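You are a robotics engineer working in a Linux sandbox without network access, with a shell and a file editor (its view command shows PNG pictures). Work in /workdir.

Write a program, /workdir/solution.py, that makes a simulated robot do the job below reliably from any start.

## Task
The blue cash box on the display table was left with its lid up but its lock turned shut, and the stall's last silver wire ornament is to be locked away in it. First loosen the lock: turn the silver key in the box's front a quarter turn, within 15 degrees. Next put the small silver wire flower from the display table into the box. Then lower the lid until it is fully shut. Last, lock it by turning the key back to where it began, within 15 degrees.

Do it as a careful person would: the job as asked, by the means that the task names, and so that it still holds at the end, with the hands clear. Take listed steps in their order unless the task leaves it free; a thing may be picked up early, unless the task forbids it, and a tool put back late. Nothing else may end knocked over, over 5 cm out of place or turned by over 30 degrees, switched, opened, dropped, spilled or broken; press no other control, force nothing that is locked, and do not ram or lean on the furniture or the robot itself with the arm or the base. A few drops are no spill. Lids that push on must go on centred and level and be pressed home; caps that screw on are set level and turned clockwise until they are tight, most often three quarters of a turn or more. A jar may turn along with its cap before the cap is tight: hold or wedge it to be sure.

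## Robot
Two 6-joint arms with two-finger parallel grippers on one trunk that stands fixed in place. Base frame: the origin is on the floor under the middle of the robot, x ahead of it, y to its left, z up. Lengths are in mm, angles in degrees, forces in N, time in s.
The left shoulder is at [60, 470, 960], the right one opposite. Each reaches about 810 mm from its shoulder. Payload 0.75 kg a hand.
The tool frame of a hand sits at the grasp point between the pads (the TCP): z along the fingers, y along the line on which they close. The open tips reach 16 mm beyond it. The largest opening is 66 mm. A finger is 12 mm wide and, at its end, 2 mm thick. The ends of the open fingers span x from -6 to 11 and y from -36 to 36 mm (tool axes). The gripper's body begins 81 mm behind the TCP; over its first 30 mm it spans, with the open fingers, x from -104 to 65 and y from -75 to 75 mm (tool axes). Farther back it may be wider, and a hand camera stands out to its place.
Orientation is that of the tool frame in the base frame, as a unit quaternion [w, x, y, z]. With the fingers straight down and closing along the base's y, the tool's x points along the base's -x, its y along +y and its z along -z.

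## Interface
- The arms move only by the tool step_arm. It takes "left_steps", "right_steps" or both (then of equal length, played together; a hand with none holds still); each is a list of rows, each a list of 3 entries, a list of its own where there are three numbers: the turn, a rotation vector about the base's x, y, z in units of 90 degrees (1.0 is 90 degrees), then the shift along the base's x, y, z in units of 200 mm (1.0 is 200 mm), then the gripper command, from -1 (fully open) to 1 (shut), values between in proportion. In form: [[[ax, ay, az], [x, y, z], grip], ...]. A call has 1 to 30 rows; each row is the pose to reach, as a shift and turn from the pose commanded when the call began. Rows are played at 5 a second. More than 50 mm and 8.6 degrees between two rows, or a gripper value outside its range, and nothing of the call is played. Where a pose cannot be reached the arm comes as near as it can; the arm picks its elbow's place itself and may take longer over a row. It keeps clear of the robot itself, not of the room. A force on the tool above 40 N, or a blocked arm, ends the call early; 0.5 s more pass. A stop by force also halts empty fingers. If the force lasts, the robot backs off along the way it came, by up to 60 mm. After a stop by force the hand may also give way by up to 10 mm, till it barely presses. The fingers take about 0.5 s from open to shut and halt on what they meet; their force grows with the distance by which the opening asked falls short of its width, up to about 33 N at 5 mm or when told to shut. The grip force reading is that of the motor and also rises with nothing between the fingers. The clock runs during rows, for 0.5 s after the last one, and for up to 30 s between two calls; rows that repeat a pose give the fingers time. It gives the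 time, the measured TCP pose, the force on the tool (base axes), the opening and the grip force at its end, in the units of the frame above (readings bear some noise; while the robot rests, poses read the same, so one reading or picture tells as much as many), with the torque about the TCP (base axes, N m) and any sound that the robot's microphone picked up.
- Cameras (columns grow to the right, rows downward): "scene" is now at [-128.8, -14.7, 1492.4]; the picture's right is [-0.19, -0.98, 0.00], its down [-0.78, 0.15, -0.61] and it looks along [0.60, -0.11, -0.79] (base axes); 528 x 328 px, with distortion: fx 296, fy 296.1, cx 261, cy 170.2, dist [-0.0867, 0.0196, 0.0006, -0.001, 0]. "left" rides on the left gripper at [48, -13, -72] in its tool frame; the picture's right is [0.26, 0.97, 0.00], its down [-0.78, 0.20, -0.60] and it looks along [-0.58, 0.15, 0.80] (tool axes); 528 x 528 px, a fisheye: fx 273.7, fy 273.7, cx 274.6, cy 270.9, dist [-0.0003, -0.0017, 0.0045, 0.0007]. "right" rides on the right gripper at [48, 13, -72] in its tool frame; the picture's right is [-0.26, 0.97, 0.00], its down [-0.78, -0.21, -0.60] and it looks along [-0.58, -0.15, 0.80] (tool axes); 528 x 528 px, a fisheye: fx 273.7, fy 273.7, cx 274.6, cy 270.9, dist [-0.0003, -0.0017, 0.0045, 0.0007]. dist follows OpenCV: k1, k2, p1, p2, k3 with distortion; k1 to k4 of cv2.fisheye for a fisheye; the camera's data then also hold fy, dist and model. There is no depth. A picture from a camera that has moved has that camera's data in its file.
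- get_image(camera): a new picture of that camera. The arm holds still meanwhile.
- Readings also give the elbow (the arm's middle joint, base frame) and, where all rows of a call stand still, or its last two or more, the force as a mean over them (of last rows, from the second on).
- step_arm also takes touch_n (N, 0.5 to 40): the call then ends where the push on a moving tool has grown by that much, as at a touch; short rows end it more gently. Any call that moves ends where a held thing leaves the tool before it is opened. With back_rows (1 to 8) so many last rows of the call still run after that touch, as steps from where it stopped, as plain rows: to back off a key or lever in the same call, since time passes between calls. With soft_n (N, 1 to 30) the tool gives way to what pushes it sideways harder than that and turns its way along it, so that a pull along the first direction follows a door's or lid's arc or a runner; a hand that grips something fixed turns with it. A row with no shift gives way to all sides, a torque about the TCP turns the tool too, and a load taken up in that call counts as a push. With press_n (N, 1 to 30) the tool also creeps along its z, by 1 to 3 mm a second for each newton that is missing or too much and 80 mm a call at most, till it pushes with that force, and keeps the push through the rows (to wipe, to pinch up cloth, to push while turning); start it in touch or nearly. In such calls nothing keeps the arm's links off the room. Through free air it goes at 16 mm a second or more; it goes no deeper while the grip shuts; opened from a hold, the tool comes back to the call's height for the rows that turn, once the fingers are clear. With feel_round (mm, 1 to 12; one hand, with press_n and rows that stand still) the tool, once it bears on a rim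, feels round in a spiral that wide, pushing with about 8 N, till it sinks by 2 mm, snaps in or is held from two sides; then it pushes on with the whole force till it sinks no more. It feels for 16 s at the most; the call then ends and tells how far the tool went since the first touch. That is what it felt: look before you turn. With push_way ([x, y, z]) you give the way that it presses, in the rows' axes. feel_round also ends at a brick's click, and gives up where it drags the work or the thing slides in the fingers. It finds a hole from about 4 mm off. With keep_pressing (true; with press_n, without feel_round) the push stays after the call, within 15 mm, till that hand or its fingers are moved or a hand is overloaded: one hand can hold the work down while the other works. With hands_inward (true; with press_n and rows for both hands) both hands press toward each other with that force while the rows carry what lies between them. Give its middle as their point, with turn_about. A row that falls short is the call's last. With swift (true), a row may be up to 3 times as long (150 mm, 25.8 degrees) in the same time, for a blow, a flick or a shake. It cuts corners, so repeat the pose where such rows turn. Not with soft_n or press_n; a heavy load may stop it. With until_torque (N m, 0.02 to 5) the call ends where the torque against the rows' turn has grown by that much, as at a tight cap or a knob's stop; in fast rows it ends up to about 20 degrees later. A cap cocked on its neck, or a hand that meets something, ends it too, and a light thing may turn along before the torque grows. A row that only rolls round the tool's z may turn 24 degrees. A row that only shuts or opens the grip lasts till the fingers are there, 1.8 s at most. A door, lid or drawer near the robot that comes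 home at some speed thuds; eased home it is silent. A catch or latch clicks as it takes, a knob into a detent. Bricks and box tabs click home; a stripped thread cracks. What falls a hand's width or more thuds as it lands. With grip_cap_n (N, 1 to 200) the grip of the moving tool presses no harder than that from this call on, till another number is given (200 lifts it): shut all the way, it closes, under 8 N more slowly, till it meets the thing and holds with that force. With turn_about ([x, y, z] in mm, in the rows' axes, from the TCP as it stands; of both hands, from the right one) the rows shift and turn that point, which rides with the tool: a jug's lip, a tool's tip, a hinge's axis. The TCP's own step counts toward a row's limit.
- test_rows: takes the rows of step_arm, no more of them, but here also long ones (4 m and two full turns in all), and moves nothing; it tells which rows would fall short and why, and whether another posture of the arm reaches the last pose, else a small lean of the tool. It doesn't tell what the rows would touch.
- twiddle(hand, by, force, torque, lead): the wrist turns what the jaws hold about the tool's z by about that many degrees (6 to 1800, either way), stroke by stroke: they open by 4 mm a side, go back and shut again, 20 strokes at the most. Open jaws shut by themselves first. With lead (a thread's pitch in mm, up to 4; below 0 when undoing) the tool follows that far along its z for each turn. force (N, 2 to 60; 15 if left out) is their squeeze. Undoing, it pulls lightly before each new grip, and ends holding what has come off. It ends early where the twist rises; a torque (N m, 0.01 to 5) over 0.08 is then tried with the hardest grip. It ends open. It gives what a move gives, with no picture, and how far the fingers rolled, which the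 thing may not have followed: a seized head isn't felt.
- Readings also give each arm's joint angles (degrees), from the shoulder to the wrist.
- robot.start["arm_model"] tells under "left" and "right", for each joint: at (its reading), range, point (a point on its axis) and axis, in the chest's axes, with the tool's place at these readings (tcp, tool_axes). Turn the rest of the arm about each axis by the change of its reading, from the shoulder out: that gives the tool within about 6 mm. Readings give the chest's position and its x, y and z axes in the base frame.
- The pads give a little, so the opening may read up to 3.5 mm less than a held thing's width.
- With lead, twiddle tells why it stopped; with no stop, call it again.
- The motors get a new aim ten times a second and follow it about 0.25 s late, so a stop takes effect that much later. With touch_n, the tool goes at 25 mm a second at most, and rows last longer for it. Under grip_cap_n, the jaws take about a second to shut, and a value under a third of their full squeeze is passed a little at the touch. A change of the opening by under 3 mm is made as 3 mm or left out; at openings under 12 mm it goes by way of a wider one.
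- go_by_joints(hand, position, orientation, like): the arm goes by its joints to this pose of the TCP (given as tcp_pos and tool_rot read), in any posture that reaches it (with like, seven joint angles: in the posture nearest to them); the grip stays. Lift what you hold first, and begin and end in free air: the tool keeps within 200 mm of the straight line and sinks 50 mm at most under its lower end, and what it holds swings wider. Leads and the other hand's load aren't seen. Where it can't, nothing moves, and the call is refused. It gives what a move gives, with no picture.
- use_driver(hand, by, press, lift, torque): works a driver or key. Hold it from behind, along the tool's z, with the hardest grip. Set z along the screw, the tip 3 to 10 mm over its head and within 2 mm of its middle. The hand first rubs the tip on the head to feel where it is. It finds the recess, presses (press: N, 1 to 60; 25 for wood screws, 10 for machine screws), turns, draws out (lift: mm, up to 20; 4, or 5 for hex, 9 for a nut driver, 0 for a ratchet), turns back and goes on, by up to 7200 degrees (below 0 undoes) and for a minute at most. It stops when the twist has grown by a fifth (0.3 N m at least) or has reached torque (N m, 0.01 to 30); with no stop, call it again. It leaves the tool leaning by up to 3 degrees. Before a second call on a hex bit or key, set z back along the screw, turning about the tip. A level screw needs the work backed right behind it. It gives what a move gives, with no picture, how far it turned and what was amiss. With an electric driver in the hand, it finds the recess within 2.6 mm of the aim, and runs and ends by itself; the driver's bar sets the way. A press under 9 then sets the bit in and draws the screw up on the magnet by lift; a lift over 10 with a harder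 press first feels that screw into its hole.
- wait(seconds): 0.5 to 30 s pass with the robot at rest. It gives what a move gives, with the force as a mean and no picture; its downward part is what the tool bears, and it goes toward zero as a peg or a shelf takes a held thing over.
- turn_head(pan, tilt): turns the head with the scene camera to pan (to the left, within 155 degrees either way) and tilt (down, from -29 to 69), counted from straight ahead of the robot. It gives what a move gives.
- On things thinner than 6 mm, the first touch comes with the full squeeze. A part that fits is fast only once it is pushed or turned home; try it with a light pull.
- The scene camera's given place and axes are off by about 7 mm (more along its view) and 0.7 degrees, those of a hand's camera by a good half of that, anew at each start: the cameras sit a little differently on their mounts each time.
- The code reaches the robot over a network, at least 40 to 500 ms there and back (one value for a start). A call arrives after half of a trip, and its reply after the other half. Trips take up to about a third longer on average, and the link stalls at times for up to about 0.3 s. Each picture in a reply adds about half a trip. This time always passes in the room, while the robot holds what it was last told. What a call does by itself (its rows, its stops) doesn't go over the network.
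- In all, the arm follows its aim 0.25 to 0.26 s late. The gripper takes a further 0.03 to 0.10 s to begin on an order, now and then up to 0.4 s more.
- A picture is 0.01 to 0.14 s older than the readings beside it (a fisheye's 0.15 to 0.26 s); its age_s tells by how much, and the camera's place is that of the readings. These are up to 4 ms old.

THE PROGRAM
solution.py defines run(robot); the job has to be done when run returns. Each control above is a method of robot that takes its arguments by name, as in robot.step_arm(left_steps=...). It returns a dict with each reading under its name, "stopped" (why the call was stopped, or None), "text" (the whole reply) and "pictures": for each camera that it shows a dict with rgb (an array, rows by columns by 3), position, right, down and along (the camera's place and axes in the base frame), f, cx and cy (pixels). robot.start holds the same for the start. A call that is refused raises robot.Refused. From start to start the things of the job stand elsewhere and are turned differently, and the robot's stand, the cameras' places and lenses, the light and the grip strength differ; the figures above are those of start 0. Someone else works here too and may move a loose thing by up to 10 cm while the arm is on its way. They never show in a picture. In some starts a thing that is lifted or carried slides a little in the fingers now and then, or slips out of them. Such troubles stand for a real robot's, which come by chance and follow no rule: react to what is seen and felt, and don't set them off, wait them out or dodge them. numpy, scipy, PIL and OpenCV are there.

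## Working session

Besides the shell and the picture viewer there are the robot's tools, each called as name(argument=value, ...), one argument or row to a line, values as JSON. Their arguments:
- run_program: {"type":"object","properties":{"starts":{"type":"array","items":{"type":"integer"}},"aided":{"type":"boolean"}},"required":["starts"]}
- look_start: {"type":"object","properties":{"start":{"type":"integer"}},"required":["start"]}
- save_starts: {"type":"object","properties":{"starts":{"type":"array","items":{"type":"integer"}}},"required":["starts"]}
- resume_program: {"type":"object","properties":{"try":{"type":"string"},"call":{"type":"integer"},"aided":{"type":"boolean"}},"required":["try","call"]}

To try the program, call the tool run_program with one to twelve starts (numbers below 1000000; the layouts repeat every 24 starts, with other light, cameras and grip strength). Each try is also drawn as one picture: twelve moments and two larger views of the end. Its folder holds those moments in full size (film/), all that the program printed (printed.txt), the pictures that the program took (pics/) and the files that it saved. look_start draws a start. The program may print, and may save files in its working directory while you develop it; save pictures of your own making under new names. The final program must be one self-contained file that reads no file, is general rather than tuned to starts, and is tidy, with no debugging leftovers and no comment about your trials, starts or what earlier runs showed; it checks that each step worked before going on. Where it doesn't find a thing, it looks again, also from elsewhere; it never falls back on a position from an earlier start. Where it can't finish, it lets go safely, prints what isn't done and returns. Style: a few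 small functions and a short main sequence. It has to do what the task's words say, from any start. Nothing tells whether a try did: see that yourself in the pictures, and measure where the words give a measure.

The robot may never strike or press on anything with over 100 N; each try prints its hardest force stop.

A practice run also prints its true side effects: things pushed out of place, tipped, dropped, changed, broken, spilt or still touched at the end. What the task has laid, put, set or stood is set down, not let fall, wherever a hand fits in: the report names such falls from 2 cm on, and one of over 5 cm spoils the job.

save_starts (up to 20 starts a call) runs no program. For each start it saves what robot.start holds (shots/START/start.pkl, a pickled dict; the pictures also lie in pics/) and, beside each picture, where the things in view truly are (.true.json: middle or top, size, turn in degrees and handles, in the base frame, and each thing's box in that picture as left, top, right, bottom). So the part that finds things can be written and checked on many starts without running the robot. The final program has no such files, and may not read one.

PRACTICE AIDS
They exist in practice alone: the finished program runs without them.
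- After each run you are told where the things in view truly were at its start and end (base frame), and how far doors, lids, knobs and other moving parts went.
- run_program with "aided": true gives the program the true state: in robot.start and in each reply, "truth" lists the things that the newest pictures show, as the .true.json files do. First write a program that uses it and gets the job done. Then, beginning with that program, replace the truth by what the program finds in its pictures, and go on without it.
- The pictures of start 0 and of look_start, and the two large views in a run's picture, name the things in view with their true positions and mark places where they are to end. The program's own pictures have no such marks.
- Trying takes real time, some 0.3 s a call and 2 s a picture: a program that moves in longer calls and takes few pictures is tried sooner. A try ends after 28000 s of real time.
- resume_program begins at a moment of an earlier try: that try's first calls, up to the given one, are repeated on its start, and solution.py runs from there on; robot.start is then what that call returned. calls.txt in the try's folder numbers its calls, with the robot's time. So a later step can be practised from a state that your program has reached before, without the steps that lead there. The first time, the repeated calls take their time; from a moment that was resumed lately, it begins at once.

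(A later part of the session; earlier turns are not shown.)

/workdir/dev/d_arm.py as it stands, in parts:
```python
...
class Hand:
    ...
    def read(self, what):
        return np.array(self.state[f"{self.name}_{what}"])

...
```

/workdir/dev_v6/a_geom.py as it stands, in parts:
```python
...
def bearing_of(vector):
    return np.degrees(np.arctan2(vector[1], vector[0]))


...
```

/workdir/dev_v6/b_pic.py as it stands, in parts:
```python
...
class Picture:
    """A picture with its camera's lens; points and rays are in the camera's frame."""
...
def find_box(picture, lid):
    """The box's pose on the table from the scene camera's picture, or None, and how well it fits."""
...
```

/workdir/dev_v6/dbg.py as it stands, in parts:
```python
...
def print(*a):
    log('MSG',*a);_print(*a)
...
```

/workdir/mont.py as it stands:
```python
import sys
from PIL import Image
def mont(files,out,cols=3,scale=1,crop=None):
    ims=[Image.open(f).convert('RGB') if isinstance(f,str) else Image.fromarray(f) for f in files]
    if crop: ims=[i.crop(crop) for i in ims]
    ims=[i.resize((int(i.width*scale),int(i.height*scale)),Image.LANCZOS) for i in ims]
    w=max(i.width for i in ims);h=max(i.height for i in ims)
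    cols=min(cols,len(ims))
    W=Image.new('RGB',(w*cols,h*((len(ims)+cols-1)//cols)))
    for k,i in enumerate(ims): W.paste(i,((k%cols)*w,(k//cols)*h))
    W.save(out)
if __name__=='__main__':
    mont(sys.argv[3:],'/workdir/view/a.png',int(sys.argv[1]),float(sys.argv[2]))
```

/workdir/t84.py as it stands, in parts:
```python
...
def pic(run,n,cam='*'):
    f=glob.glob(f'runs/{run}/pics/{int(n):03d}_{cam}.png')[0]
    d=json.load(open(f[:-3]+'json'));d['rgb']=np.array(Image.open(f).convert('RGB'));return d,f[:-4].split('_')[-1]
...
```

View /workdir/view/a.png

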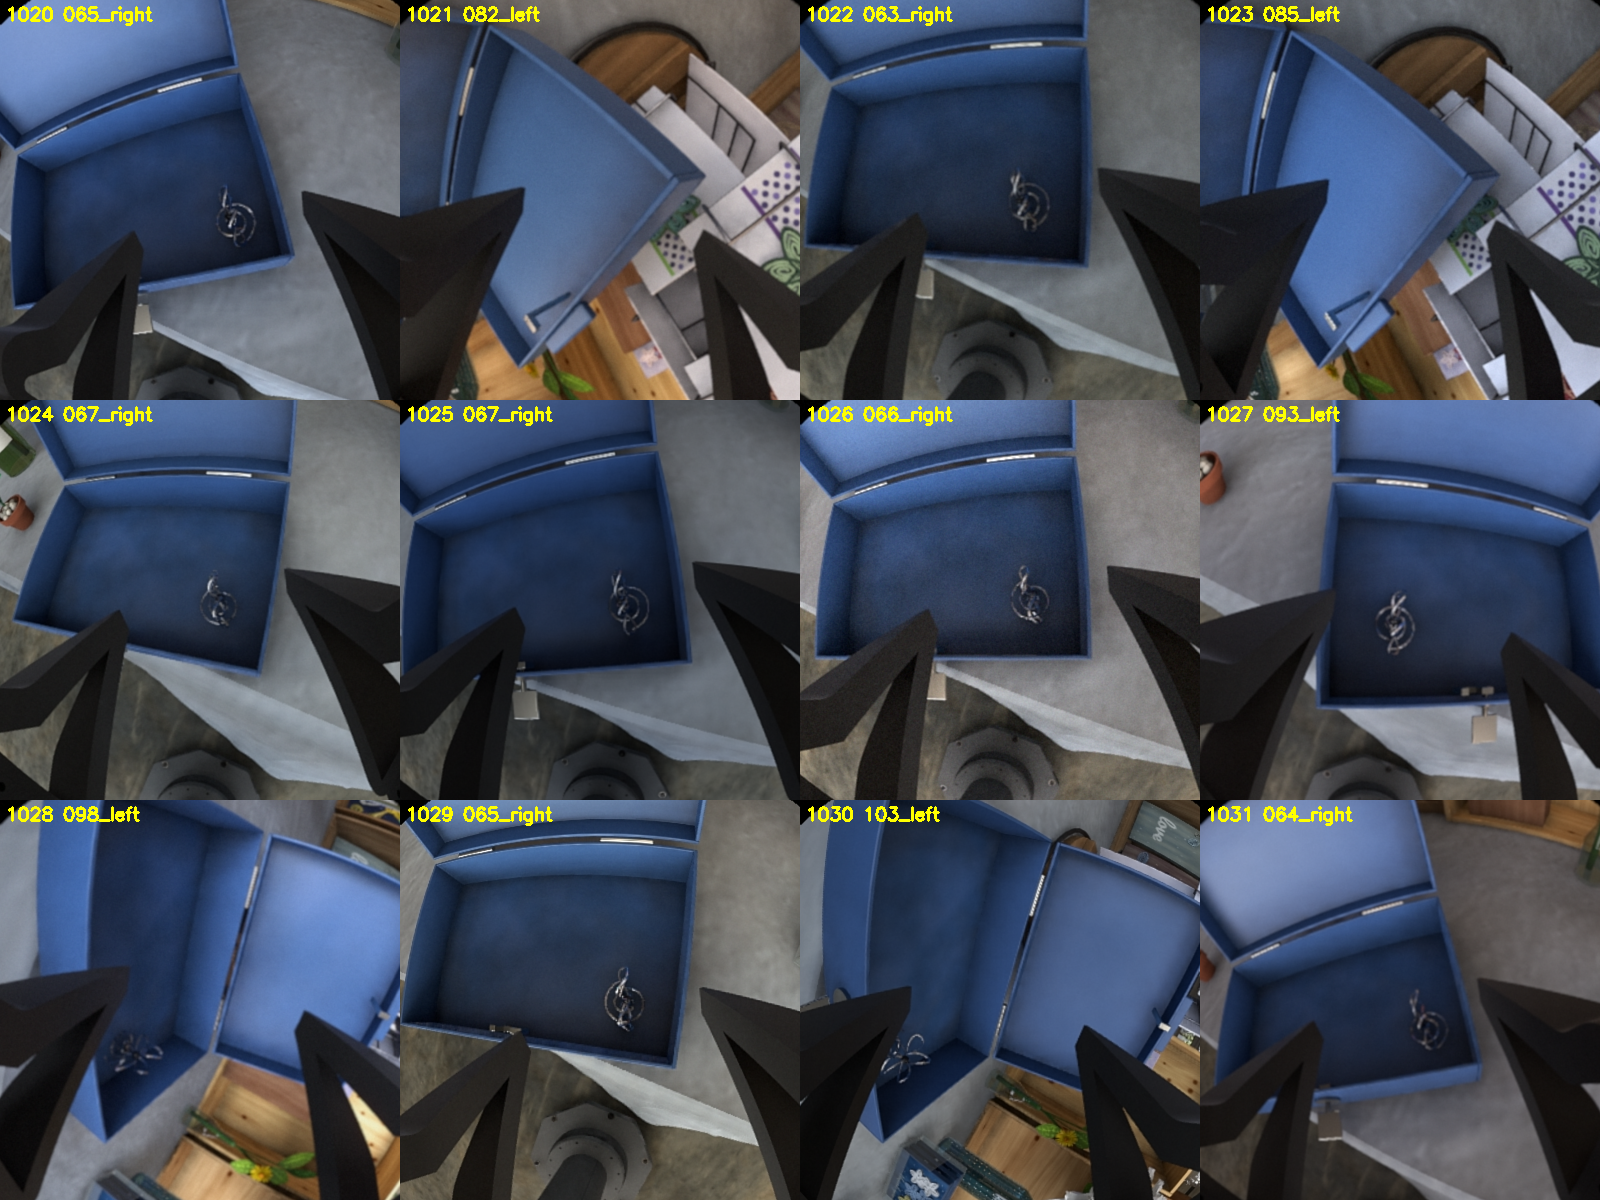

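```bash
cd /workdir && ls runs/039_start1021/pics/*.png | xargs -n1 basename | tr '\n' ' '; echo; ls runs/039_start1023/pics/*.png | xargs -n1 basename | tr '\n' ' '; echo;  ls runs/039_start1028/pics/*.png | xargs -n1 basename | tr '\n' ' '; echo; sed -n 55,100p runs/039_start1021/calls.txt | tr '\n' ';'
```

```text
000_left.png 000_right.png 000_scene.png 004_scene.png 006_left.png 007_scene.png 010_left.png 013_left.png 015_left.png 026_left.png 032_scene.png 033_scene.png 035_right.png 038_right.png 041_right.png 044_right.png 047_right.png 054_right.png 058_right.png 064_right.png 069_scene.png 073_left.png 074_scene.png 079_left.png 082_left.png 103_scene.png 105_scene.png 107_left.png 108_scene.png 111_left.png 113_left.png 115_left.png 126_left.png 
000_left.png 000_right.png 000_scene.png 005_scene.png 007_left.png 008_scene.png 011_left.png 014_left.png 016_left.png 027_left.png 033_scene.png 034_scene.png 036_right.png 037_scene.png 039_right.png 043_right.png 046_right.png 050_right.png 058_right.png 061_right.png 067_right.png 072_scene.png 075_left.png 077_scene.png 082_left.png 085_left.png 106_scene.png 108_scene.png 110_left.png 111_scene.png 114_left.png 116_left.png 118_left.png 129_left.png 
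000_left.png 000_right.png 000_scene.png 005_scene.png 007_left.png 008_scene.png 011_left.png 014_left.png 016_left.png 028_left.png 034_scene.png 035_scene.png 037_right.png 038_scene.png 040_right.png 044_right.png 048_right.png 054_scene.png 055_scene.png 057_right.png 058_scene.png 061_right.png 065_right.png 067_right.png 069_right.png 078_right.png 083_right.png 090_right.png 095_scene.png 098_left.png 099_scene.png 103_left.png 106_left.png 125_scene.png 127_scene.png 129_left.png 132_left.png 134_left.png 137_left.png 147_left.png 
55 80.8 s step_arm;56 83.8 s go_by_joints;57 84.9 s turn_head;58 85.0 s get_image;59 89.0 s go_by_joints;60 90.0 s step_arm;61 90.1 s get_image;62 90.5 s get_image;63 92.9 s step_arm;64 94.8 s go_by_joints;65 95.8 s step_arm;66 95.9 s get_image;67 97.0 s step_arm;68 98.2 s step_arm;69 98.3 s get_image;70 99.3 s step_arm;71 101.5 s step_arm;72 104.1 s step_arm;73 108.0 s step_arm;74 109.6 s step_arm;75 111.2 s step_arm;76 112.5 s step_arm;77 113.5 s step_arm;78 115.1 s step_arm;79 117.3 s step_arm;80 118.5 s step_arm;81 120.1 s step_arm;82 121.2 s step_arm;83 122.6 s step_arm;84 124.7 s go_by_joints;85 125.8 s turn_head;86 126.0 s get_image;87 132.4 s turn_head;88 132.6 s get_image;89 135.9 s go_by_joints;90 136.0 s get_image;91 136.3 s get_image;92 138.7 s step_arm;93 139.9 s step_arm;94 140.1 s get_image;95 141.3 s step_arm;96 141.4 s get_image;97 142.6 s step_arm;98 142.7 s get_image;99 143.9 s step_arm;100 146.7 s step_arm;
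```

```bash
cd /workdir && cat > t95.py <<'E'
# montage of the hand's picture after letting go of the flower: the last hand picture before the lid step's head turn
import sys,glob,os,json,numpy as np,cv2
from PIL import Image
from mont import mont
fs=[]
for d in sorted(glob.glob(f'runs/{sys.argv[1]}_start*')):
    if len(sys.argv)>2 and d[-4:] not in sys.argv[2]: continue
    P=sorted(glob.glob(d+'/pics/*.png'))[3:]
    C=[l.split()[-1] for l in open(d+'/calls.txt')]
    G=[i for i,c in enumerate(C) if c=='get_image']
    assert len(G)==len(P),(d,len(G),len(P))
    # the lid's lowering is the longest run of calls without a picture
    j=int(np.argmax(np.diff(G)))
    h=max(i for i in range(G[j]) if C[i]=='turn_head')
    i=max(k for k,g in enumerate(G) if g<h and 'scene' not in P[k])
    im=np.array(Image.open(P[i]).convert('RGB'))[20:420,64:464].copy()
    cv2.putText(im,d[-4:]+' '+os.path.basename(P[i])[:-4],(5,20),0,0.6,(255,255,0),2)
    fs.append(im)
mont(fs,'view/a.png',4,1)
E
python t95.py 039 1021,1023,1028,1030
```

```text
(no output)
```

View /workdir/view/a.png

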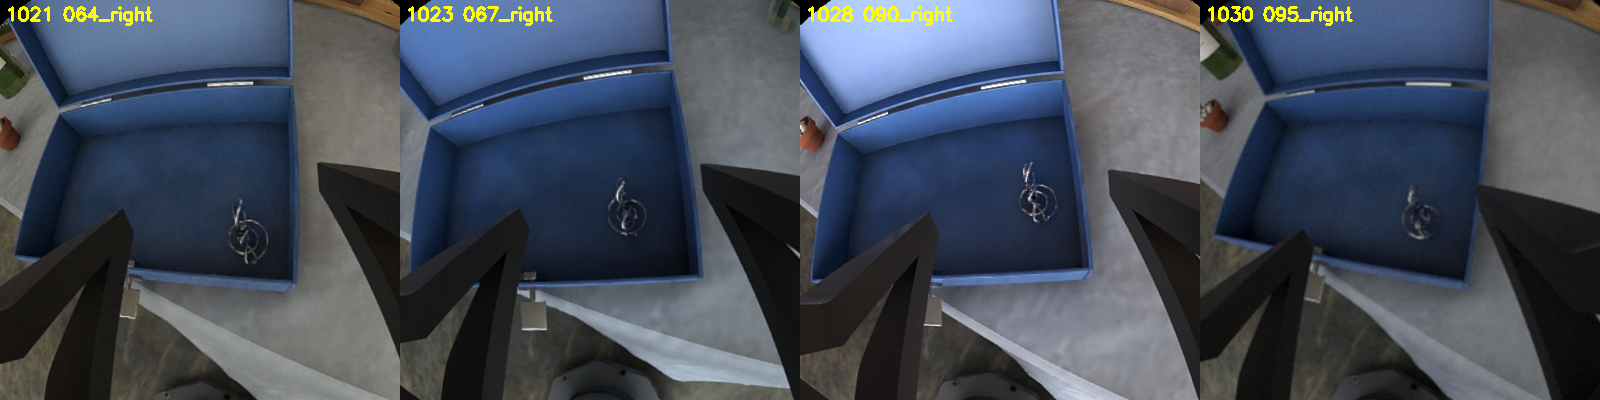

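run_program(
  starts=[1032,1033,1034,1035,1036,1037,1038,1039,1040,1041,1042,1043],
)

```text
start 1032: the program ran to its end; ended at 241 s after 140 calls; force stops 0; side effects: cash box was pushed out of place; picture: runs/040_start1032/film.png
truly, at the start (base frame, mm): cash box key middle [514.0, 16.0, 774.0], turned to 0.0 degrees (shut 0.0, open 90.0); wire flower middle [524.0, -147.0, 762.0], turned 106.0 degrees; cash box middle [591.0, 58.0, 768.0], turned -60.0 degrees; cash box lid middle [703.0, 123.0, 874.0], turned to 105.0 degrees (shut 0.0, open 105.0)
truly, at the end (base frame, mm): wire flower middle [647.0, -33.0, 764.0], turned -153.0 degrees; cash box middle [641.0, 35.0, 768.0], turned -57.0 degrees; cash box lid middle [638.0, 33.0, 816.0], turned to -0.0 degrees (shut 0.0, open 105.0); potted pink roses middle [538.0, -300.0, 814.0], turned -90.0 degrees; potted scarlet roses middle [585.0, 359.0, 813.0], turned -90.0 degrees; contact card bundle middle [561.0, -439.0, 773.0], turned -104.0 degrees; black loop flower middle [563.0, -563.0, 836.0], turned -89.0 degrees; picture sign middle [614.0, -452.0, 826.0], turned -104.0 degrees; business card stand middle [561.0, -439.0, 760.0], turned -104.0 degrees
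truly, parts that move: cash box key turns from 0 (shut) to 90 (open) degrees: 0 at the start, 0 to 89.6 on the way, 0.7 at the end; cash box lid turns from 0 (shut) to 105 (open) degrees: 105 at the start, -0 to 105 on the way, -0 at the end; card spinner carousel turns from 0 (shut) to 360 (open) degrees: 0 at the start, 0 to 0 on the way, 0 at the end
Unlocking the box: the box has been moved
Shutting the lid: the lid is out of reach
Shutting the lid: the right hand was stopped (stopped in row 12 (right hand): the held thing left the tool; the commanded pose is now the measured one)

start 1033: the program ran to its end; ended at 152 s after 106 calls; force stops 0; side effects: none; picture: runs/040_start1033/film.png
truly, at the start (base frame, mm): cash box key middle [481.0, 111.0, 774.0], turned to 0.0 degrees (shut 0.0, open 90.0); wire flower middle [526.0, -170.0, 762.0], turned 5.0 degrees; cash box middle [569.0, 124.0, 768.0], turned -80.0 degrees; cash box lid middle [696.0, 145.0, 874.0], turned to 105.0 degrees (shut 0.0, open 105.0); potted scarlet roses middle [585.0, 409.0, 813.0], turned -90.0 degrees; potted pink roses middle [538.0, -250.0, 814.0], turned -90.0 degrees; green flower card middle [775.0, 289.0, 1019.0], turned -90.0 degrees
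truly, at the end (base frame, mm): cash box key middle [482.0, 108.0, 774.0], turned to 0.1 degrees (shut 0.0, open 90.0); cash box middle [570.0, 123.0, 768.0], turned -79.0 degrees; cash box lid middle [566.0, 122.0, 816.0], turned to -0.0 degrees (shut 0.0, open 105.0); potted pink roses middle [538.0, -250.0, 814.0], turned -90.0 degrees; black loop flower middle [564.0, -513.0, 836.0], turned -89.0 degrees; contact card bundle middle [562.0, -389.0, 773.0], turned -104.0 degrees; picture sign middle [614.0, -402.0, 826.0], turned -104.0 degrees; potted scarlet roses middle [585.0, 409.0, 813.0], turned -90.0 degrees; business card stand middle [562.0, -389.0, 760.0], turned -104.0 degrees
truly, parts that move: cash box key turns from 0 (shut) to 90 (open) degrees: 0 at the start, 0 to 89.8 on the way, 0.1 at the end; cash box lid turns from 0 (shut) to 105 (open) degrees: 105 at the start, -0 to 105 on the way, -0 at the end; card spinner carousel turns from 0 (shut) to 360 (open) degrees: 0 at the start, 0 to 0 on the way, 0 at the end

start 1034: the program ran to its end; ended at 158 s after 112 calls; force stops 0; side effects: none; picture: runs/040_start1034/film.png
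truly, at the start (base frame, mm): wire flower middle [587.0, -133.0, 762.0], turned 22.0 degrees; cash box middle [586.0, 95.0, 768.0], turned -70.0 degrees; cash box lid middle [707.0, 139.0, 874.0], turned to 105.0 degrees (shut 0.0, open 105.0); potted pink roses middle [538.0, -250.0, 814.0], turned -90.0 degrees
truly, at the end (base frame, mm): cash box key middle [499.0, 58.0, 774.0], turned to 0.0 degrees (shut 0.0, open 90.0); cash box middle [582.0, 90.0, 768.0], turned -68.0 degrees; cash box lid middle [579.0, 88.0, 816.0], turned to -0.0 degrees (shut 0.0, open 105.0); potted pink roses middle [538.0, -250.0, 814.0], turned -90.0 degrees; black loop flower middle [563.0, -513.0, 836.0], turned -89.0 degrees; contact card bundle middle [561.0, -389.0, 773.0], turned -104.0 degrees; picture sign middle [614.0, -402.0, 826.0], turned -104.0 degrees; potted scarlet roses middle [585.0, 409.0, 813.0], turned -90.0 degrees; business card stand middle [561.0, -389.0, 760.0], turned -104.0 degrees
truly, parts that move: cash box lid turns from 0 (shut) to 105 (open) degrees: 105 at the start, -0 to 105 on the way, -0 at the end; cash box key turns from 0 (shut) to 90 (open) degrees: 0 at the start, 0 to 90 on the way, 0 at the end; card spinner carousel turns from 0 (shut) to 360 (open) degrees: 0 at the start, 0 to 0 on the way, 0 at the end

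start 1035: the program ran to its end; ended at 195 s after 129 calls; force stops 0; side effects: none; picture: runs/040_start1035/film.png
truly, at the start (base frame, mm): cash box key middle [500.0, 27.0, 774.0], turned to 0.0 degrees (shut 0.0, open 90.0); wire flower middle [533.0, -164.0, 762.0], turned 12.0 degrees; cash box middle [582.0, 60.0, 768.0], turned -66.0 degrees; cash box lid middle [700.0, 112.0, 874.0], turned to 105.0 degrees (shut 0.0, open 105.0)
truly, at the end (base frame, mm): wire flower middle [580.0, -25.0, 764.0], turned 27.0 degrees; cash box middle [583.0, 62.0, 768.0], turned -67.0 degrees; cash box lid middle [579.0, 60.0, 816.0], turned to -0.0 degrees (shut 0.0, open 105.0); potted pink roses middle [538.0, -350.0, 814.0], turned -90.0 degrees; potted scarlet roses middle [585.0, 309.0, 813.0], turned -90.0 degrees; contact card bundle middle [562.0, -489.0, 773.0], turned -104.0 degrees; picture sign middle [614.0, -502.0, 826.0], turned -104.0 degrees; business card stand middle [562.0, -489.0, 760.0], turned -104.0 degrees; black loop flower middle [564.0, -613.0, 836.0], turned -89.0 degrees
truly, parts that move: cash box key turns from 0 (shut) to 90 (open) degrees: 0 at the start, 0 to 90 on the way, 0.9 at the end; cash box lid turns from 0 (shut) to 105 (open) degrees: 105 at the start, -0 to 105 on the way, -0 at the end; card spinner carousel turns from 0 (shut) to 360 (open) degrees: 0 at the start, 0 to 0 on the way, 0 at the end
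Putting the flower in: the flower is not where it was

start 1036: the program ran to its end; ended at 173 s after 106 calls; force stops 0; side effects: none; picture: runs/040_start1036/film.png
truly, at the start (base frame, mm): cash box key middle [494.0, 61.0, 774.0], turned to 0.0 degrees (shut 0.0, open 90.0); wire flower middle [554.0, -190.0, 762.0], turned -104.0 degrees; cash box middle [582.0, 74.0, 768.0], turned -80.0 degrees; cash box lid middle [709.0, 97.0, 874.0], turned to 105.0 degrees (shut 0.0, open 105.0); potted pink roses middle [538.0, -300.0, 814.0], turned -90.0 degrees
truly, at the end (base frame, mm): cash box key middle [496.0, 56.0, 774.0], turned to 0.0 degrees (shut 0.0, open 90.0); cash box middle [583.0, 72.0, 768.0], turned -78.0 degrees; cash box lid middle [579.0, 71.0, 816.0], turned to -0.0 degrees (shut 0.0, open 105.0); potted pink roses middle [538.0, -300.0, 814.0], turned -90.0 degrees; potted scarlet roses middle [585.0, 359.0, 813.0], turned -90.0 degrees; black loop flower middle [563.0, -563.0, 836.0], turned -89.0 degrees; contact card bundle middle [561.0, -439.0, 773.0], turned -104.0 degrees; picture sign middle [614.0, -452.0, 826.0], turned -104.0 degrees; business card stand middle [561.0, -439.0, 760.0], turned -104.0 degrees
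truly, parts that move: cash box key turns from 0 (shut) to 90 (open) degrees: 0 at the start, 0 to 90 on the way, 0 at the end; cash box lid turns from 0 (shut) to 105 (open) degrees: 105 at the start, -0 to 105 on the way, -0 at the end; card spinner carousel turns from 0 (shut) to 360 (open) degrees: 0 at the start, 0 to 0 on the way, 0 at the end

start 1037: the program ran to its end; ended at 295 s after 162 calls; force stops 0; side effects: none; picture: runs/040_start1037/film.png
truly, at the start (base frame, mm): wire flower middle [620.0, -60.0, 762.0], turned 110.0 degrees; cash box middle [586.0, 145.0, 768.0], turned -70.0 degrees; cash box lid middle [707.0, 189.0, 874.0], turned to 105.0 degrees (shut 0.0, open 105.0); potted pink roses middle [538.0, -200.0, 814.0], turned -90.0 degrees; potted scarlet roses middle [585.0, 459.0, 813.0], turned -90.0 degrees
truly, at the end (base frame, mm): cash box key middle [556.0, 88.0, 774.0], turned to 0.0 degrees (shut 0.0, open 90.0); cash box middle [634.0, 130.0, 768.0], turned -60.0 degrees; cash box lid middle [631.0, 128.0, 816.0], turned to -0.0 degrees (shut 0.0, open 105.0); black loop flower middle [564.0, -463.0, 836.0], turned -89.0 degrees; potted pink roses middle [538.0, -200.0, 814.0], turned -90.0 degrees; contact card bundle middle [562.0, -339.0, 773.0], turned -104.0 degrees; picture sign middle [614.0, -352.0, 826.0], turned -104.0 degrees; business card stand middle [562.0, -339.0, 760.0], turned -104.0 degrees; potted scarlet roses middle [585.0, 459.0, 813.0], turned -90.0 degrees
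truly, parts that move: cash box lid turns from 0 (shut) to 105 (open) degrees: 105 at the start, -0 to 105 on the way, -0 at the end; cash box key turns from 0 (shut) to 90 (open) degrees: 0 at the start, 0 to 89.6 on the way, 0 at the end; card spinner carousel turns from 0 (shut) to 360 (open) degrees: 0 at the start, 0 to 0 on the way, 0 at the end
Unlocking the box: the box has been moved
Putting the flower in: the right hand was stopped (stopped in row 3 (right hand): the held thing left the tool; the commanded pose is now the measured one)
Putting the flower in: the flower is not in the box yet

start 1038: the program ran to its end; ended at 154 s after 109 calls; force stops 0; side effects: none; picture: runs/040_start1038/film.png
truly, at the start (base frame, mm): cash box key middle [491.0, 66.0, 774.0], turned to 0.0 degrees (shut 0.0, open 90.0); wire flower middle [594.0, -158.0, 762.0], turned 78.0 degrees; cash box middle [578.0, 87.0, 768.0], turned -75.0 degrees; cash box lid middle [702.0, 121.0, 874.0], turned to 105.0 degrees (shut 0.0, open 105.0); potted pink roses middle [538.0, -250.0, 814.0], turned -90.0 degrees
truly, at the end (base frame, mm): cash box key middle [480.0, 44.0, 774.0], turned to 0.0 degrees (shut 0.0, open 90.0); cash box middle [563.0, 76.0, 768.0], turned -68.0 degrees; cash box lid middle [559.0, 74.0, 816.0], turned to -0.0 degrees (shut 0.0, open 105.0); potted pink roses middle [538.0, -250.0, 814.0], turned -90.0 degrees; black loop flower middle [563.0, -513.0, 836.0], turned -89.0 degrees; contact card bundle middle [561.0, -389.0, 773.0], turned -104.0 degrees; picture sign middle [614.0, -402.0, 826.0], turned -104.0 degrees; potted scarlet roses middle [585.0, 409.0, 813.0], turned -90.0 degrees; business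 card stand middle [561.0, -389.0, 760.0], turned -104.0 degrees
truly, parts that move: cash box key turns from 0 (shut) to 90 (open) degrees: 0 at the start, 0 to 89.8 on the way, 0 at the end; cash box lid turns from 0 (shut) to 105 (open) degrees: 105 at the start, -0 to 105 on the way, -0 at the end; card spinner carousel turns from 0 (shut) to 360 (open) degrees: 0 at the start, 0 to 0 on the way, 0 at the end

start 1039: the program ran to its end; ended at 149 s after 104 calls; force stops 0; side effects: none; picture: runs/040_start1039/film.png
truly, at the start (base frame, mm): cash box key middle [502.0, 67.0, 774.0], turned to 0.0 degrees (shut 0.0, open 90.0); wire flower middle [588.0, -95.0, 762.0], turned 151.0 degrees; cash box middle [586.0, 95.0, 768.0], turned -70.0 degrees; cash box lid middle [707.0, 139.0, 874.0], turned to 105.0 degrees (shut 0.0, open 105.0); potted pink roses middle [538.0, -250.0, 814.0], turned -90.0 degrees
truly, at the end (base frame, mm): cash box key middle [501.0, 62.0, 774.0], turned to 0.0 degrees (shut 0.0, open 90.0); cash box middle [584.0, 93.0, 768.0], turned -69.0 degrees; cash box lid middle [581.0, 91.0, 816.0], turned to -0.0 degrees (shut 0.0, open 105.0); potted pink roses middle [538.0, -250.0, 814.0], turned -90.0 degrees; black loop flower middle [564.0, -513.0, 836.0], turned -89.0 degrees; contact card bundle middle [562.0, -389.0, 773.0], turned -104.0 degrees; picture sign middle [614.0, -402.0, 826.0], turned -104.0 degrees; potted scarlet roses middle [585.0, 409.0, 813.0], turned -90.0 degrees; business card stand middle [562.0, -389.0, 760.0], turned -104.0 degrees
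truly, parts that move: cash box key turns from 0 (shut) to 90 (open) degrees: 0 at the start, 0 to 90 on the way, 0 at the end; cash box lid turns from 0 (shut) to 105 (open) degrees: 105 at the start, -0 to 105 on the way, -0 at the end; card spinner carousel turns from 0 (shut) to 360 (open) degrees: 0 at the start, 0 to 0 on the way, 0 at the end

start 1040: the program ran to its end; ended at 184 s after 119 calls; force stops 0; side effects: none; picture: runs/040_start1040/film.png
truly, at the start (base frame, mm): cash box key middle [502.0, 67.0, 774.0], turned to 0.0 degrees (shut 0.0, open 90.0); wire flower middle [569.0, -119.0, 762.0], turned 74.0 degrees; cash box middle [586.0, 95.0, 768.0], turned -70.0 degrees; cash box lid middle [707.0, 139.0, 874.0], turned to 105.0 degrees (shut 0.0, open 105.0); potted pink roses middle [538.0, -250.0, 814.0], turned -90.0 degrees
truly, at the end (base frame, mm): cash box key middle [572.0, 36.0, 774.0], turned to 1.0 degrees (shut 0.0, open 90.0); wire flower middle [660.0, -12.0, 764.0], turned 29.0 degrees; cash box middle [649.0, 81.0, 768.0], turned -58.0 degrees; cash box lid middle [645.0, 79.0, 816.0], turned to -0.0 degrees (shut 0.0, open 105.0); potted pink roses middle [538.0, -250.0, 814.0], turned -91.0 degrees; black loop flower middle [563.0, -513.0, 836.0], turned -89.0 degrees; contact card bundle middle [561.0, -389.0, 773.0], turned -104.0 degrees; picture sign middle [614.0, -402.0, 826.0], turned -104.0 degrees; potted scarlet roses middle [585.0, 409.0, 813.0], turned -90.0 degrees; business card stand middle [561.0, -389.0, 760.0], turned -104.0 degrees
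truly, parts that move: cash box key turns from 0 (shut) to 90 (open) degrees: 0 at the start, 0 to 89.9 on the way, 1 at the end; cash box lid turns from 0 (shut) to 105 (open) degrees: 105 at the start, -0 to 105 on the way, -0 at the end; card spinner carousel turns from 0 (shut) to 360 (open) degrees: 0 at the start, 0 to 0 on the way, 0 at the end
Unlocking the box: the box has been moved

start 1041: the program ran to its end; ended at 151 s after 110 calls; force stops 0; side effects: none; picture: runs/040_start1041/film.png
truly, at the start (base frame, mm): wire flower middle [559.0, -94.0, 762.0], turned 92.0 degrees; cash box middle [593.0, 103.0, 768.0], turned -72.0 degrees; cash box lid middle [715.0, 144.0, 874.0], turned to 105.0 degrees (shut 0.0, open 105.0); potted pink roses middle [538.0, -250.0, 814.0], turned -90.0 degrees
truly, at the end (base frame, mm): cash box key middle [508.0, 75.0, 774.0], turned to 0.0 degrees (shut 0.0, open 90.0); cash box middle [592.0, 102.0, 768.0], turned -71.0 degrees; cash box lid middle [589.0, 101.0, 816.0], turned to -0.0 degrees (shut 0.0, open 105.0); potted pink roses middle [538.0, -250.0, 814.0], turned -90.0 degrees; black loop flower middle [564.0, -513.0, 836.0], turned -89.0 degrees; contact card bundle middle [562.0, -389.0, 773.0], turned -104.0 degrees; picture sign middle [614.0, -402.0, 826.0], turned -104.0 degrees; potted scarlet roses middle [585.0, 409.0, 813.0], turned -90.0 degrees; business card stand middle [562.0, -389.0, 760.0], turned -104.0 degrees
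truly, parts that move: cash box lid turns from 0 (shut) to 105 (open) degrees: 105 at the start, -0 to 105 on the way, -0 at the end; cash box key turns from 0 (shut) to 90 (open) degrees: 0 at the start, 0 to 90 on the way, 0 at the end; card spinner carousel turns from 0 (shut) to 360 (open) degrees: 0 at the start, 0 to 0 on the way, 0 at the end

start 1042: the program ran to its end; ended at 206 s after 107 calls; force stops 0; side effects: none; picture: runs/040_start1042/film.png
truly, at the start (base frame, mm): wire flower middle [524.0, -152.0, 762.0], turned -94.0 degrees; cash box middle [586.0, 95.0, 768.0], turned -70.0 degrees; cash box lid middle [707.0, 139.0, 874.0], turned to 105.0 degrees (shut 0.0, open 105.0); potted pink roses middle [538.0, -250.0, 814.0], turned -90.0 degrees
truly, at the end (base frame, mm): cash box key middle [501.0, 62.0, 774.0], turned to 0.0 degrees (shut 0.0, open 90.0); cash box middle [585.0, 92.0, 768.0], turned -69.0 degrees; cash box lid middle [582.0, 91.0, 816.0], turned to -0.0 degrees (shut 0.0, open 105.0); potted pink roses middle [538.0, -250.0, 814.0], turned -90.0 degrees; black loop flower middle [564.0, -513.0, 836.0], turned -89.0 degrees; contact card bundle middle [562.0, -389.0, 773.0], turned -104.0 degrees; picture sign middle [614.0, -402.0, 826.0], turned -104.0 degrees; potted scarlet roses middle [585.0, 409.0, 813.0], turned -90.0 degrees; business card stand middle [562.0, -389.0, 760.0], turned -104.0 degrees
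truly, parts that move: cash box lid turns from 0 (shut) to 105 (open) degrees: 105 at the start, -0 to 105 on the way, -0 at the end; cash box key turns from 0 (shut) to 90 (open) degrees: 0 at the start, 0 to 89.8 on the way, 0 at the end; card spinner carousel turns from 0 (shut) to 360 (open) degrees: 0 at the start, 0 to 0 on the way, 0 at the end

start 1043: the program ran to its end; ended at 180 s after 108 calls; force stops 0; side effects: none; picture: runs/040_start1043/film.png
truly, at the start (base frame, mm): cash box key middle [502.0, 67.0, 774.0], turned to 0.0 degrees (shut 0.0, open 90.0); wire flower middle [527.0, -146.0, 762.0], turned -79.0 degrees; cash box middle [586.0, 95.0, 768.0], turned -70.0 degrees; cash box lid middle [707.0, 139.0, 874.0], turned to 105.0 degrees (shut 0.0, open 105.0); potted pink roses middle [538.0, -250.0, 814.0], turned -90.0 degrees
truly, at the end (base frame, mm): cash box key middle [502.0, 67.0, 774.0], turned to 0.0 degrees (shut 0.0, open 90.0); cash box middle [586.0, 95.0, 768.0], turned -70.0 degrees; cash box lid middle [583.0, 94.0, 816.0], turned to -0.0 degrees (shut 0.0, open 105.0); potted pink roses middle [538.0, -250.0, 814.0], turned -90.0 degrees; black loop flower middle [564.0, -513.0, 836.0], turned -89.0 degrees; contact card bundle middle [562.0, -389.0, 773.0], turned -104.0 degrees; picture sign middle [614.0, -402.0, 826.0], turned -104.0 degrees; business card stand middle [562.0, -389.0, 760.0], turned -104.0 degrees; potted scarlet roses middle [585.0, 409.0, 813.0], turned -90.0 degrees
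truly, parts that move: cash box key turns from 0 (shut) to 90 (open) degrees: 0 at the start, 0 to 90 on the way, 0 at the end; cash box lid turns from 0 (shut) to 105 (open) degrees: 105 at the start, -0 to 105 on the way, -0 at the end; card spinner carousel turns from 0 (shut) to 360 (open) degrees: 0 at the start, 0 to 0 on the way, 0 at the end
```

View /workdir/runs/040_start1032/film.png

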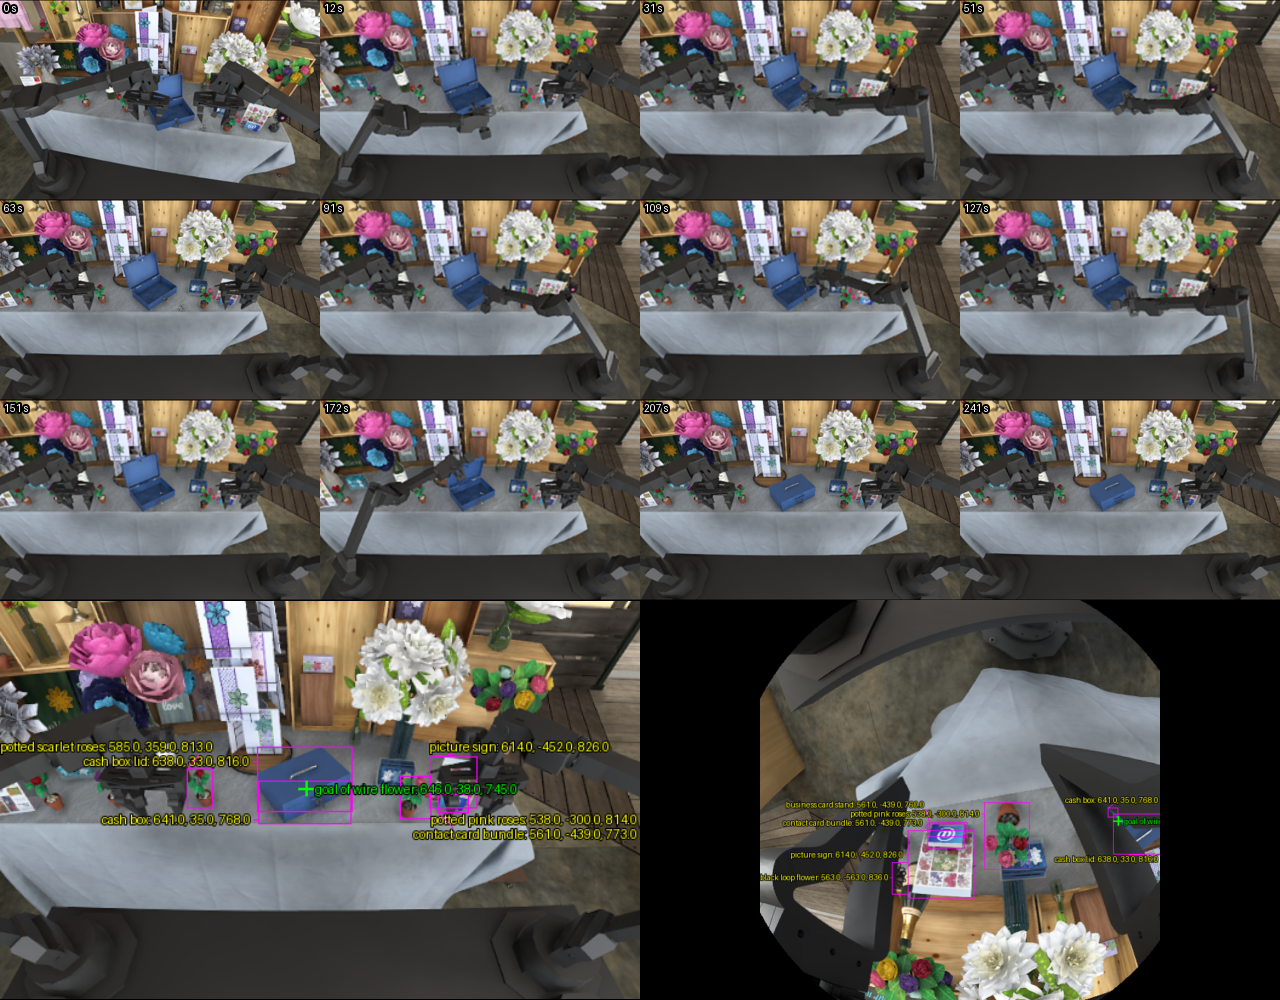

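```bash
cd /workdir && cat t84.py; ls runs/040_start1032/pics/*.png | xargs -n1 basename | tr '\n' ' '; echo; cat runs/040_start1032/calls.txt | tr '\n' ';'; cat runs/040_start1032/pics/000_scene.json
```

```text
# offline replay of hand pictures from a final-build run: t84.py RUN sceneN handN,handN...
for f in ('a_geom','b_pic','c_find','d_arm','e_plan','tl'): exec(open(f'/workdir/dev/{f}.py').read())
import json
from kin import load
np.set_printoptions(precision=1,suppress=True,linewidth=200)
def pic(run,n,cam='*'):
    f=glob.glob(f'runs/{run}/pics/{int(n):03d}_{cam}.png')[0]
    d=json.load(open(f[:-3]+'json'));d['rgb']=np.array(Image.open(f).convert('RGB'));return d,f[:-4].split('_')[-1]
def setup(run):
    class R: pass
    r=R();r.start=load(int(run.split('start')[1])%24)
    box=Box(r);H={n:Hand(r,n,box) for n in('left','right')};nom={}
    for n,h in H.items():
        nom[n]=inverse(h.reading)@Picture(r.start['pictures'][n]).place
        h.mount=find_mount(Picture(pic(run,0,n)[0]),nom[n],66)[0]
    return r,box,H,nom
def put(h,reading):
    h.state={**h.state,f'{h.name}_tcp_pos':reading[:3,3],f'{h.name}_tool_rot':np.roll(Rotation.from_matrix(reading[:3,:3]).as_quat(),1)}
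if __name__=='__main__':
    run=sys.argv[1];r,box,H,nom=setup(run)
    box.pose,_=find_box(Picture(pic(run,sys.argv[2])[0]),105);print(box.pose[:3,3],bearing_of(box.pose[:3,0]))
    out=[]
    _f=fit_box
    def fit_box(*a):
        x=_f(*a);print('   fit',x);return x
    for n in sys.argv[3].split(','):
        d,name=pic(run,n);h=H[name];p=Picture(d);put(h,p.place@inverse(nom[name]));h.shift,h.lean=np.zeros(3),np.eye(3)
        hide_gripper(p,h.mount,66)
        t=h.match_box(p)
        print(n,name,None if t is None else distance(t,h.tool),'raw',wire_inside(p,h.to_camera(),box.pose),end=' ')
        if t is not None:
            h.shift, h.lean = (t - h.reading)[:3, 3], t[:3, :3] @ h.reading[:3, :3].T
            print('fixed',wire_inside(p,h.to_camera(),box.pose),end='')
        print()
        E=p.project(apply(h.to_camera()@box.pose,block_edges(box_blocks(105))[0]))
        out.append(np.array(Image.fromarray(show(p,E,S=1,mask=False,col=(255,255,0),gamma=.8))))
    mont(out,'view/a.png',3,1)
000_left.png 000_right.png 000_scene.png 005_scene.png 007_left.png 011_left.png 012_scene.png 019_scene.png 021_right.png 025_right.png 027_right.png 030_right.png 041_right.png 047_scene.png 048_scene.png 050_right.png 053_right.png 057_right.png 059_right.png 061_right.png 068_right.png 072_right.png 081_right.png 086_scene.png 088_scene.png 090_right.png 094_right.png 096_right.png 098_right.png 111_scene.png 114_left.png 119_left.png 122_left.png 141_scene.png 143_scene.png 145_right.png 148_right.png 150_right.png 153_right.png 163_right.png 
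1 2.2 s step_arm;2 4.3 s step_arm;3 5.8 s turn_head;4 6.2 s get_image;5 10.3 s go_by_joints;6 10.7 s get_image;7 12.5 s step_arm;8 13.7 s step_arm;9 14.1 s get_image;10 14.7 s get_image;11 17.7 s step_arm;12 19.3 s step_arm;13 21.8 s go_by_joints;14 23.3 s step_arm;15 24.7 s turn_head;16 25.0 s get_image;17 29.1 s go_by_joints;18 29.5 s get_image;19 31.3 s step_arm;20 32.8 s step_arm;21 33.1 s get_image;22 34.7 s step_arm;23 35.1 s get_image;24 36.6 s step_arm;25 37.0 s get_image;26 38.5 s step_arm;27 41.5 s step_arm;28 44.9 s step_arm;29 46.7 s step_arm;30 48.0 s step_arm;31 49.3 s step_arm;32 51.2 s step_arm;33 52.7 s step_arm;34 53.0 s get_image;35 55.4 s step_arm;36 57.7 s go_by_joints;37 59.2 s step_arm;38 60.6 s turn_head;39 60.9 s get_image;40 62.9 s get_image;41 66.3 s go_by_joints;42 66.7 s get_image;43 70.4 s step_arm;44 70.7 s get_image;45 74.4 s step_arm;46 75.8 s step_arm;47 76.1 s get_image;48 77.8 s step_arm;49 78.3 s get_image;50 80.2 s step_arm;51 80.6 s get_image;52 82.1 s step_arm;53 86.6 s step_arm;54 90.9 s step_arm;55 95.2 s step_arm;56 95.6 s get_image;57 97.2 s step_arm;58 98.4 s step_arm;59 98.8 s get_image;60 100.1 s step_arm;61 101.3 s step_arm;62 103.1 s step_arm;63 105.1 s step_arm;64 107.3 s step_arm;65 108.8 s step_arm;66 109.1 s get_image;67 111.8 s step_arm;68 114.9 s go_by_joints;69 116.2 s turn_head;70 116.6 s get_image;71 120.2 s turn_head;72 120.6 s get_image;73 125.0 s go_by_joints;74 125.4 s get_image;75 127.2 s step_arm;76 128.7 s step_arm;77 129.1 s get_image;78 130.8 s step_arm;79 131.2 s get_image;80 132.8 s step_arm;81 133.1 s get_image;82 134.7 s step_arm;83 136.8 s step_arm;84 140.8 s step_arm;85 142.7 s step_arm;86 144.1 s step_arm;87 146.0 s step_arm;88 148.2 s go_by_joints;89 149.7 s step_arm;90 151.1 s turn_head;91 151.4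 s get_image;92 155.7 s go_by_joints;93 157.0 s step_arm;94 157.3 s get_image;95 158.9 s step_arm;96 161.4 s step_arm;97 162.5 s step_arm;98 162.9 s get_image;99 164.2 s step_arm;100 165.4 s step_arm;101 165.8 s get_image;102 168.3 s step_arm;103 172.0 s step_arm;104 177.3 s step_arm;105 178.9 s step_arm;106 180.9 s step_arm;107 182.9 s step_arm;108 184.5 s step_arm;109 186.8 s step_arm;110 188.8 s step_arm;111 190.7 s step_arm;112 192.5 s step_arm;113 193.8 s step_arm;114 195.7 s step_arm;115 198.1 s go_by_joints;116 199.5 s turn_head;117 199.9 s get_image;118 206.2 s turn_head;119 206.6 s get_image;120 210.7 s go_by_joints;121 211.1 s get_image;122 212.8 s step_arm;123 214.2 s step_arm;124 214.6 s get_image;125 216.1 s step_arm;126 216.4 s get_image;127 217.9 s step_arm;128 218.3 s get_image;129 220.1 s step_arm;130 223.0 s step_arm;131 226.3 s step_arm;132 227.7 s step_arm;133 229.4 s step_arm;134 231.3 s step_arm;135 232.9 s step_arm;136 234.3 s step_arm;137 234.7 s get_image;138 237.0 s step_arm;139 239.3 s go_by_joints;140 240.8 s step_arm;{"position": [-119.7, 16.0, 1506.2], "right": [0.1798, -0.9837, 0.0], "down": [-0.6721, -0.1228, -0.7302], "along": [0.7183, 0.1313, -0.6833], "f": 262.8, "cx": 261.0, "cy": 170.2, "fy": 262.9, "dist": [-0.0867, 0.0196, 0.0006, -0.001, 0], "model": "radial", "age_s": 0.025}
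```

```bash
cd /workdir && cat > t96.py <<'E'
exec(open('t84.py').read().split("if __name__")[0])
run=sys.argv[1]
for f in sorted(glob.glob(f'runs/{run}/pics/*_scene.png')):
    n=f.split('/')[-1][:3];p=Picture(pic(run,n,'scene')[0])
    b,fit,lid=max(((*find_box(p,l),l) for l in (0,105)),key=lambda x:x[1])
    print(n,None if b is None else (b[:3,3],round(bearing_of(b[:3,0]),1)),round(fit),lid)
E
python t96.py 040_start1032; echo; python t96.py 040_start1038; echo; python t96.py 040_start1037;  echo; python t96.py 040_start1040
```

```text
000 (array([589.2,  66.1, 740. ]), np.float64(30.8)) 131 105
005 (array([593.3,  66.5, 740. ]), np.float64(30.3)) 207 105
012 (array([656.5,  25.8, 740. ]), np.float64(41.9)) 195 105
019 (array([656.5,  25.7, 740. ]), np.float64(41.8)) 202 105
047 (array([656.9,  25.6, 740. ]), np.float64(42.0)) 197 105
048 (array([656.8,  25.6, 740. ]), np.float64(42.0)) 197 105
086 (array([656.9,  25.6, 740. ]), np.float64(41.9)) 192 105
088 (array([656.9,  25.6, 740. ]), np.float64(42.0)) 195 105
111 (array([641.4,  42.9, 740. ]), np.float64(33.4)) 189 105
141 (array([641.5,  41.8, 740. ]), np.float64(33.5)) 172 0
143 (array([641.8,  41.8, 740. ]), np.float64(33.5)) 174 0

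000 (array([567.3,  98.9, 740. ]), np.float64(15.5)) 83 0
004 (array([568.9, 101.5, 740. ]), np.float64(15.4)) 219 105
033 (array([567.7, 102.3, 740. ]), np.float64(15.1)) 214 105
034 (array([567.2, 102.1, 740. ]), np.float64(15.1)) 209 105
037 (array([568.3, 102.5, 740. ]), np.float64(15.1)) 214 105
070 (array([567.5, 102.2, 740. ]), np.float64(15.1)) 214 105
103 (array([552.8,  89.7, 740. ]), np.float64(21.9)) 184 0
106 (array([553. ,  89.7, 740. ]), np.float64(21.8)) 188 0

000 (array([602.6, 136. , 740. ]), np.float64(20.2)) 200 105
005 (array([595. , 133.5, 740. ]), np.float64(20.7)) 286 105
012 (array([647.6, 120.9, 740. ]), np.float64(29.8)) 170 105
019 (array([646. , 120.7, 740. ]), np.float64(29.7)) 164 105
046 (array([646.9, 121.2, 740. ]), np.float64(29.5)) 158 105
047 (array([646.7, 121. , 740. ]), np.float64(29.6)) 161 105
050 (array([647., 121., 740.]), np.float64(29.6)) 164 105
075 (array([646. , 120.9, 740. ]), np.float64(29.7)) 161 105
076 (array([647.6, 121.3, 740. ]), np.float64(29.6)) 162 105
079 (array([646.1, 120.9, 740. ]), np.float64(29.5)) 167 105
101 (array([645.9, 121.1, 740. ]), np.float64(29.5)) 159 105
102 (array([646.6, 121. , 740. ]), np.float64(29.6)) 168 105
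105 (array([2067.3, 1217.8,  740. ]), np.float64(-51.6)) 107 0
135 (array([646.2, 120.9, 740. ]), np.float64(29.6)) 155 105
164 (array([645.2, 119.3, 740. ]), np.float64(30.4)) 161 0
166 (array([647.1, 118.8, 740. ]), np.float64(30.9)) 161 0

000 (array([596.3,  95.3, 740. ]), np.float64(19.4)) 151 105
005 (array([597.9,  92.5, 740. ]), np.float64(19.5)) 272 105
014 (array([656.2,  75.9, 740. ]), np.float64(31.6)) 217 105
021 (array([656.1,  75.9, 740. ]), np.float64(31.6)) 220 105
049 (array([659.5,  77.3, 740. ]), np.float64(31.6)) 212 105
050 (array([659.3,  77.3, 740. ]), np.float64(31.6)) 212 105
084 (array([659.7,  77.3, 740. ]), np.float64(31.6)) 208 105
089 (array([671.6,  80.1, 740. ]), np.float64(31.1)) 122 105
117 (array([657.6,  76.1, 740. ]), np.float64(32.0)) 174 0
119 (array([657.8,  76.1, 740. ]), np.float64(32.1)) 174 0
```

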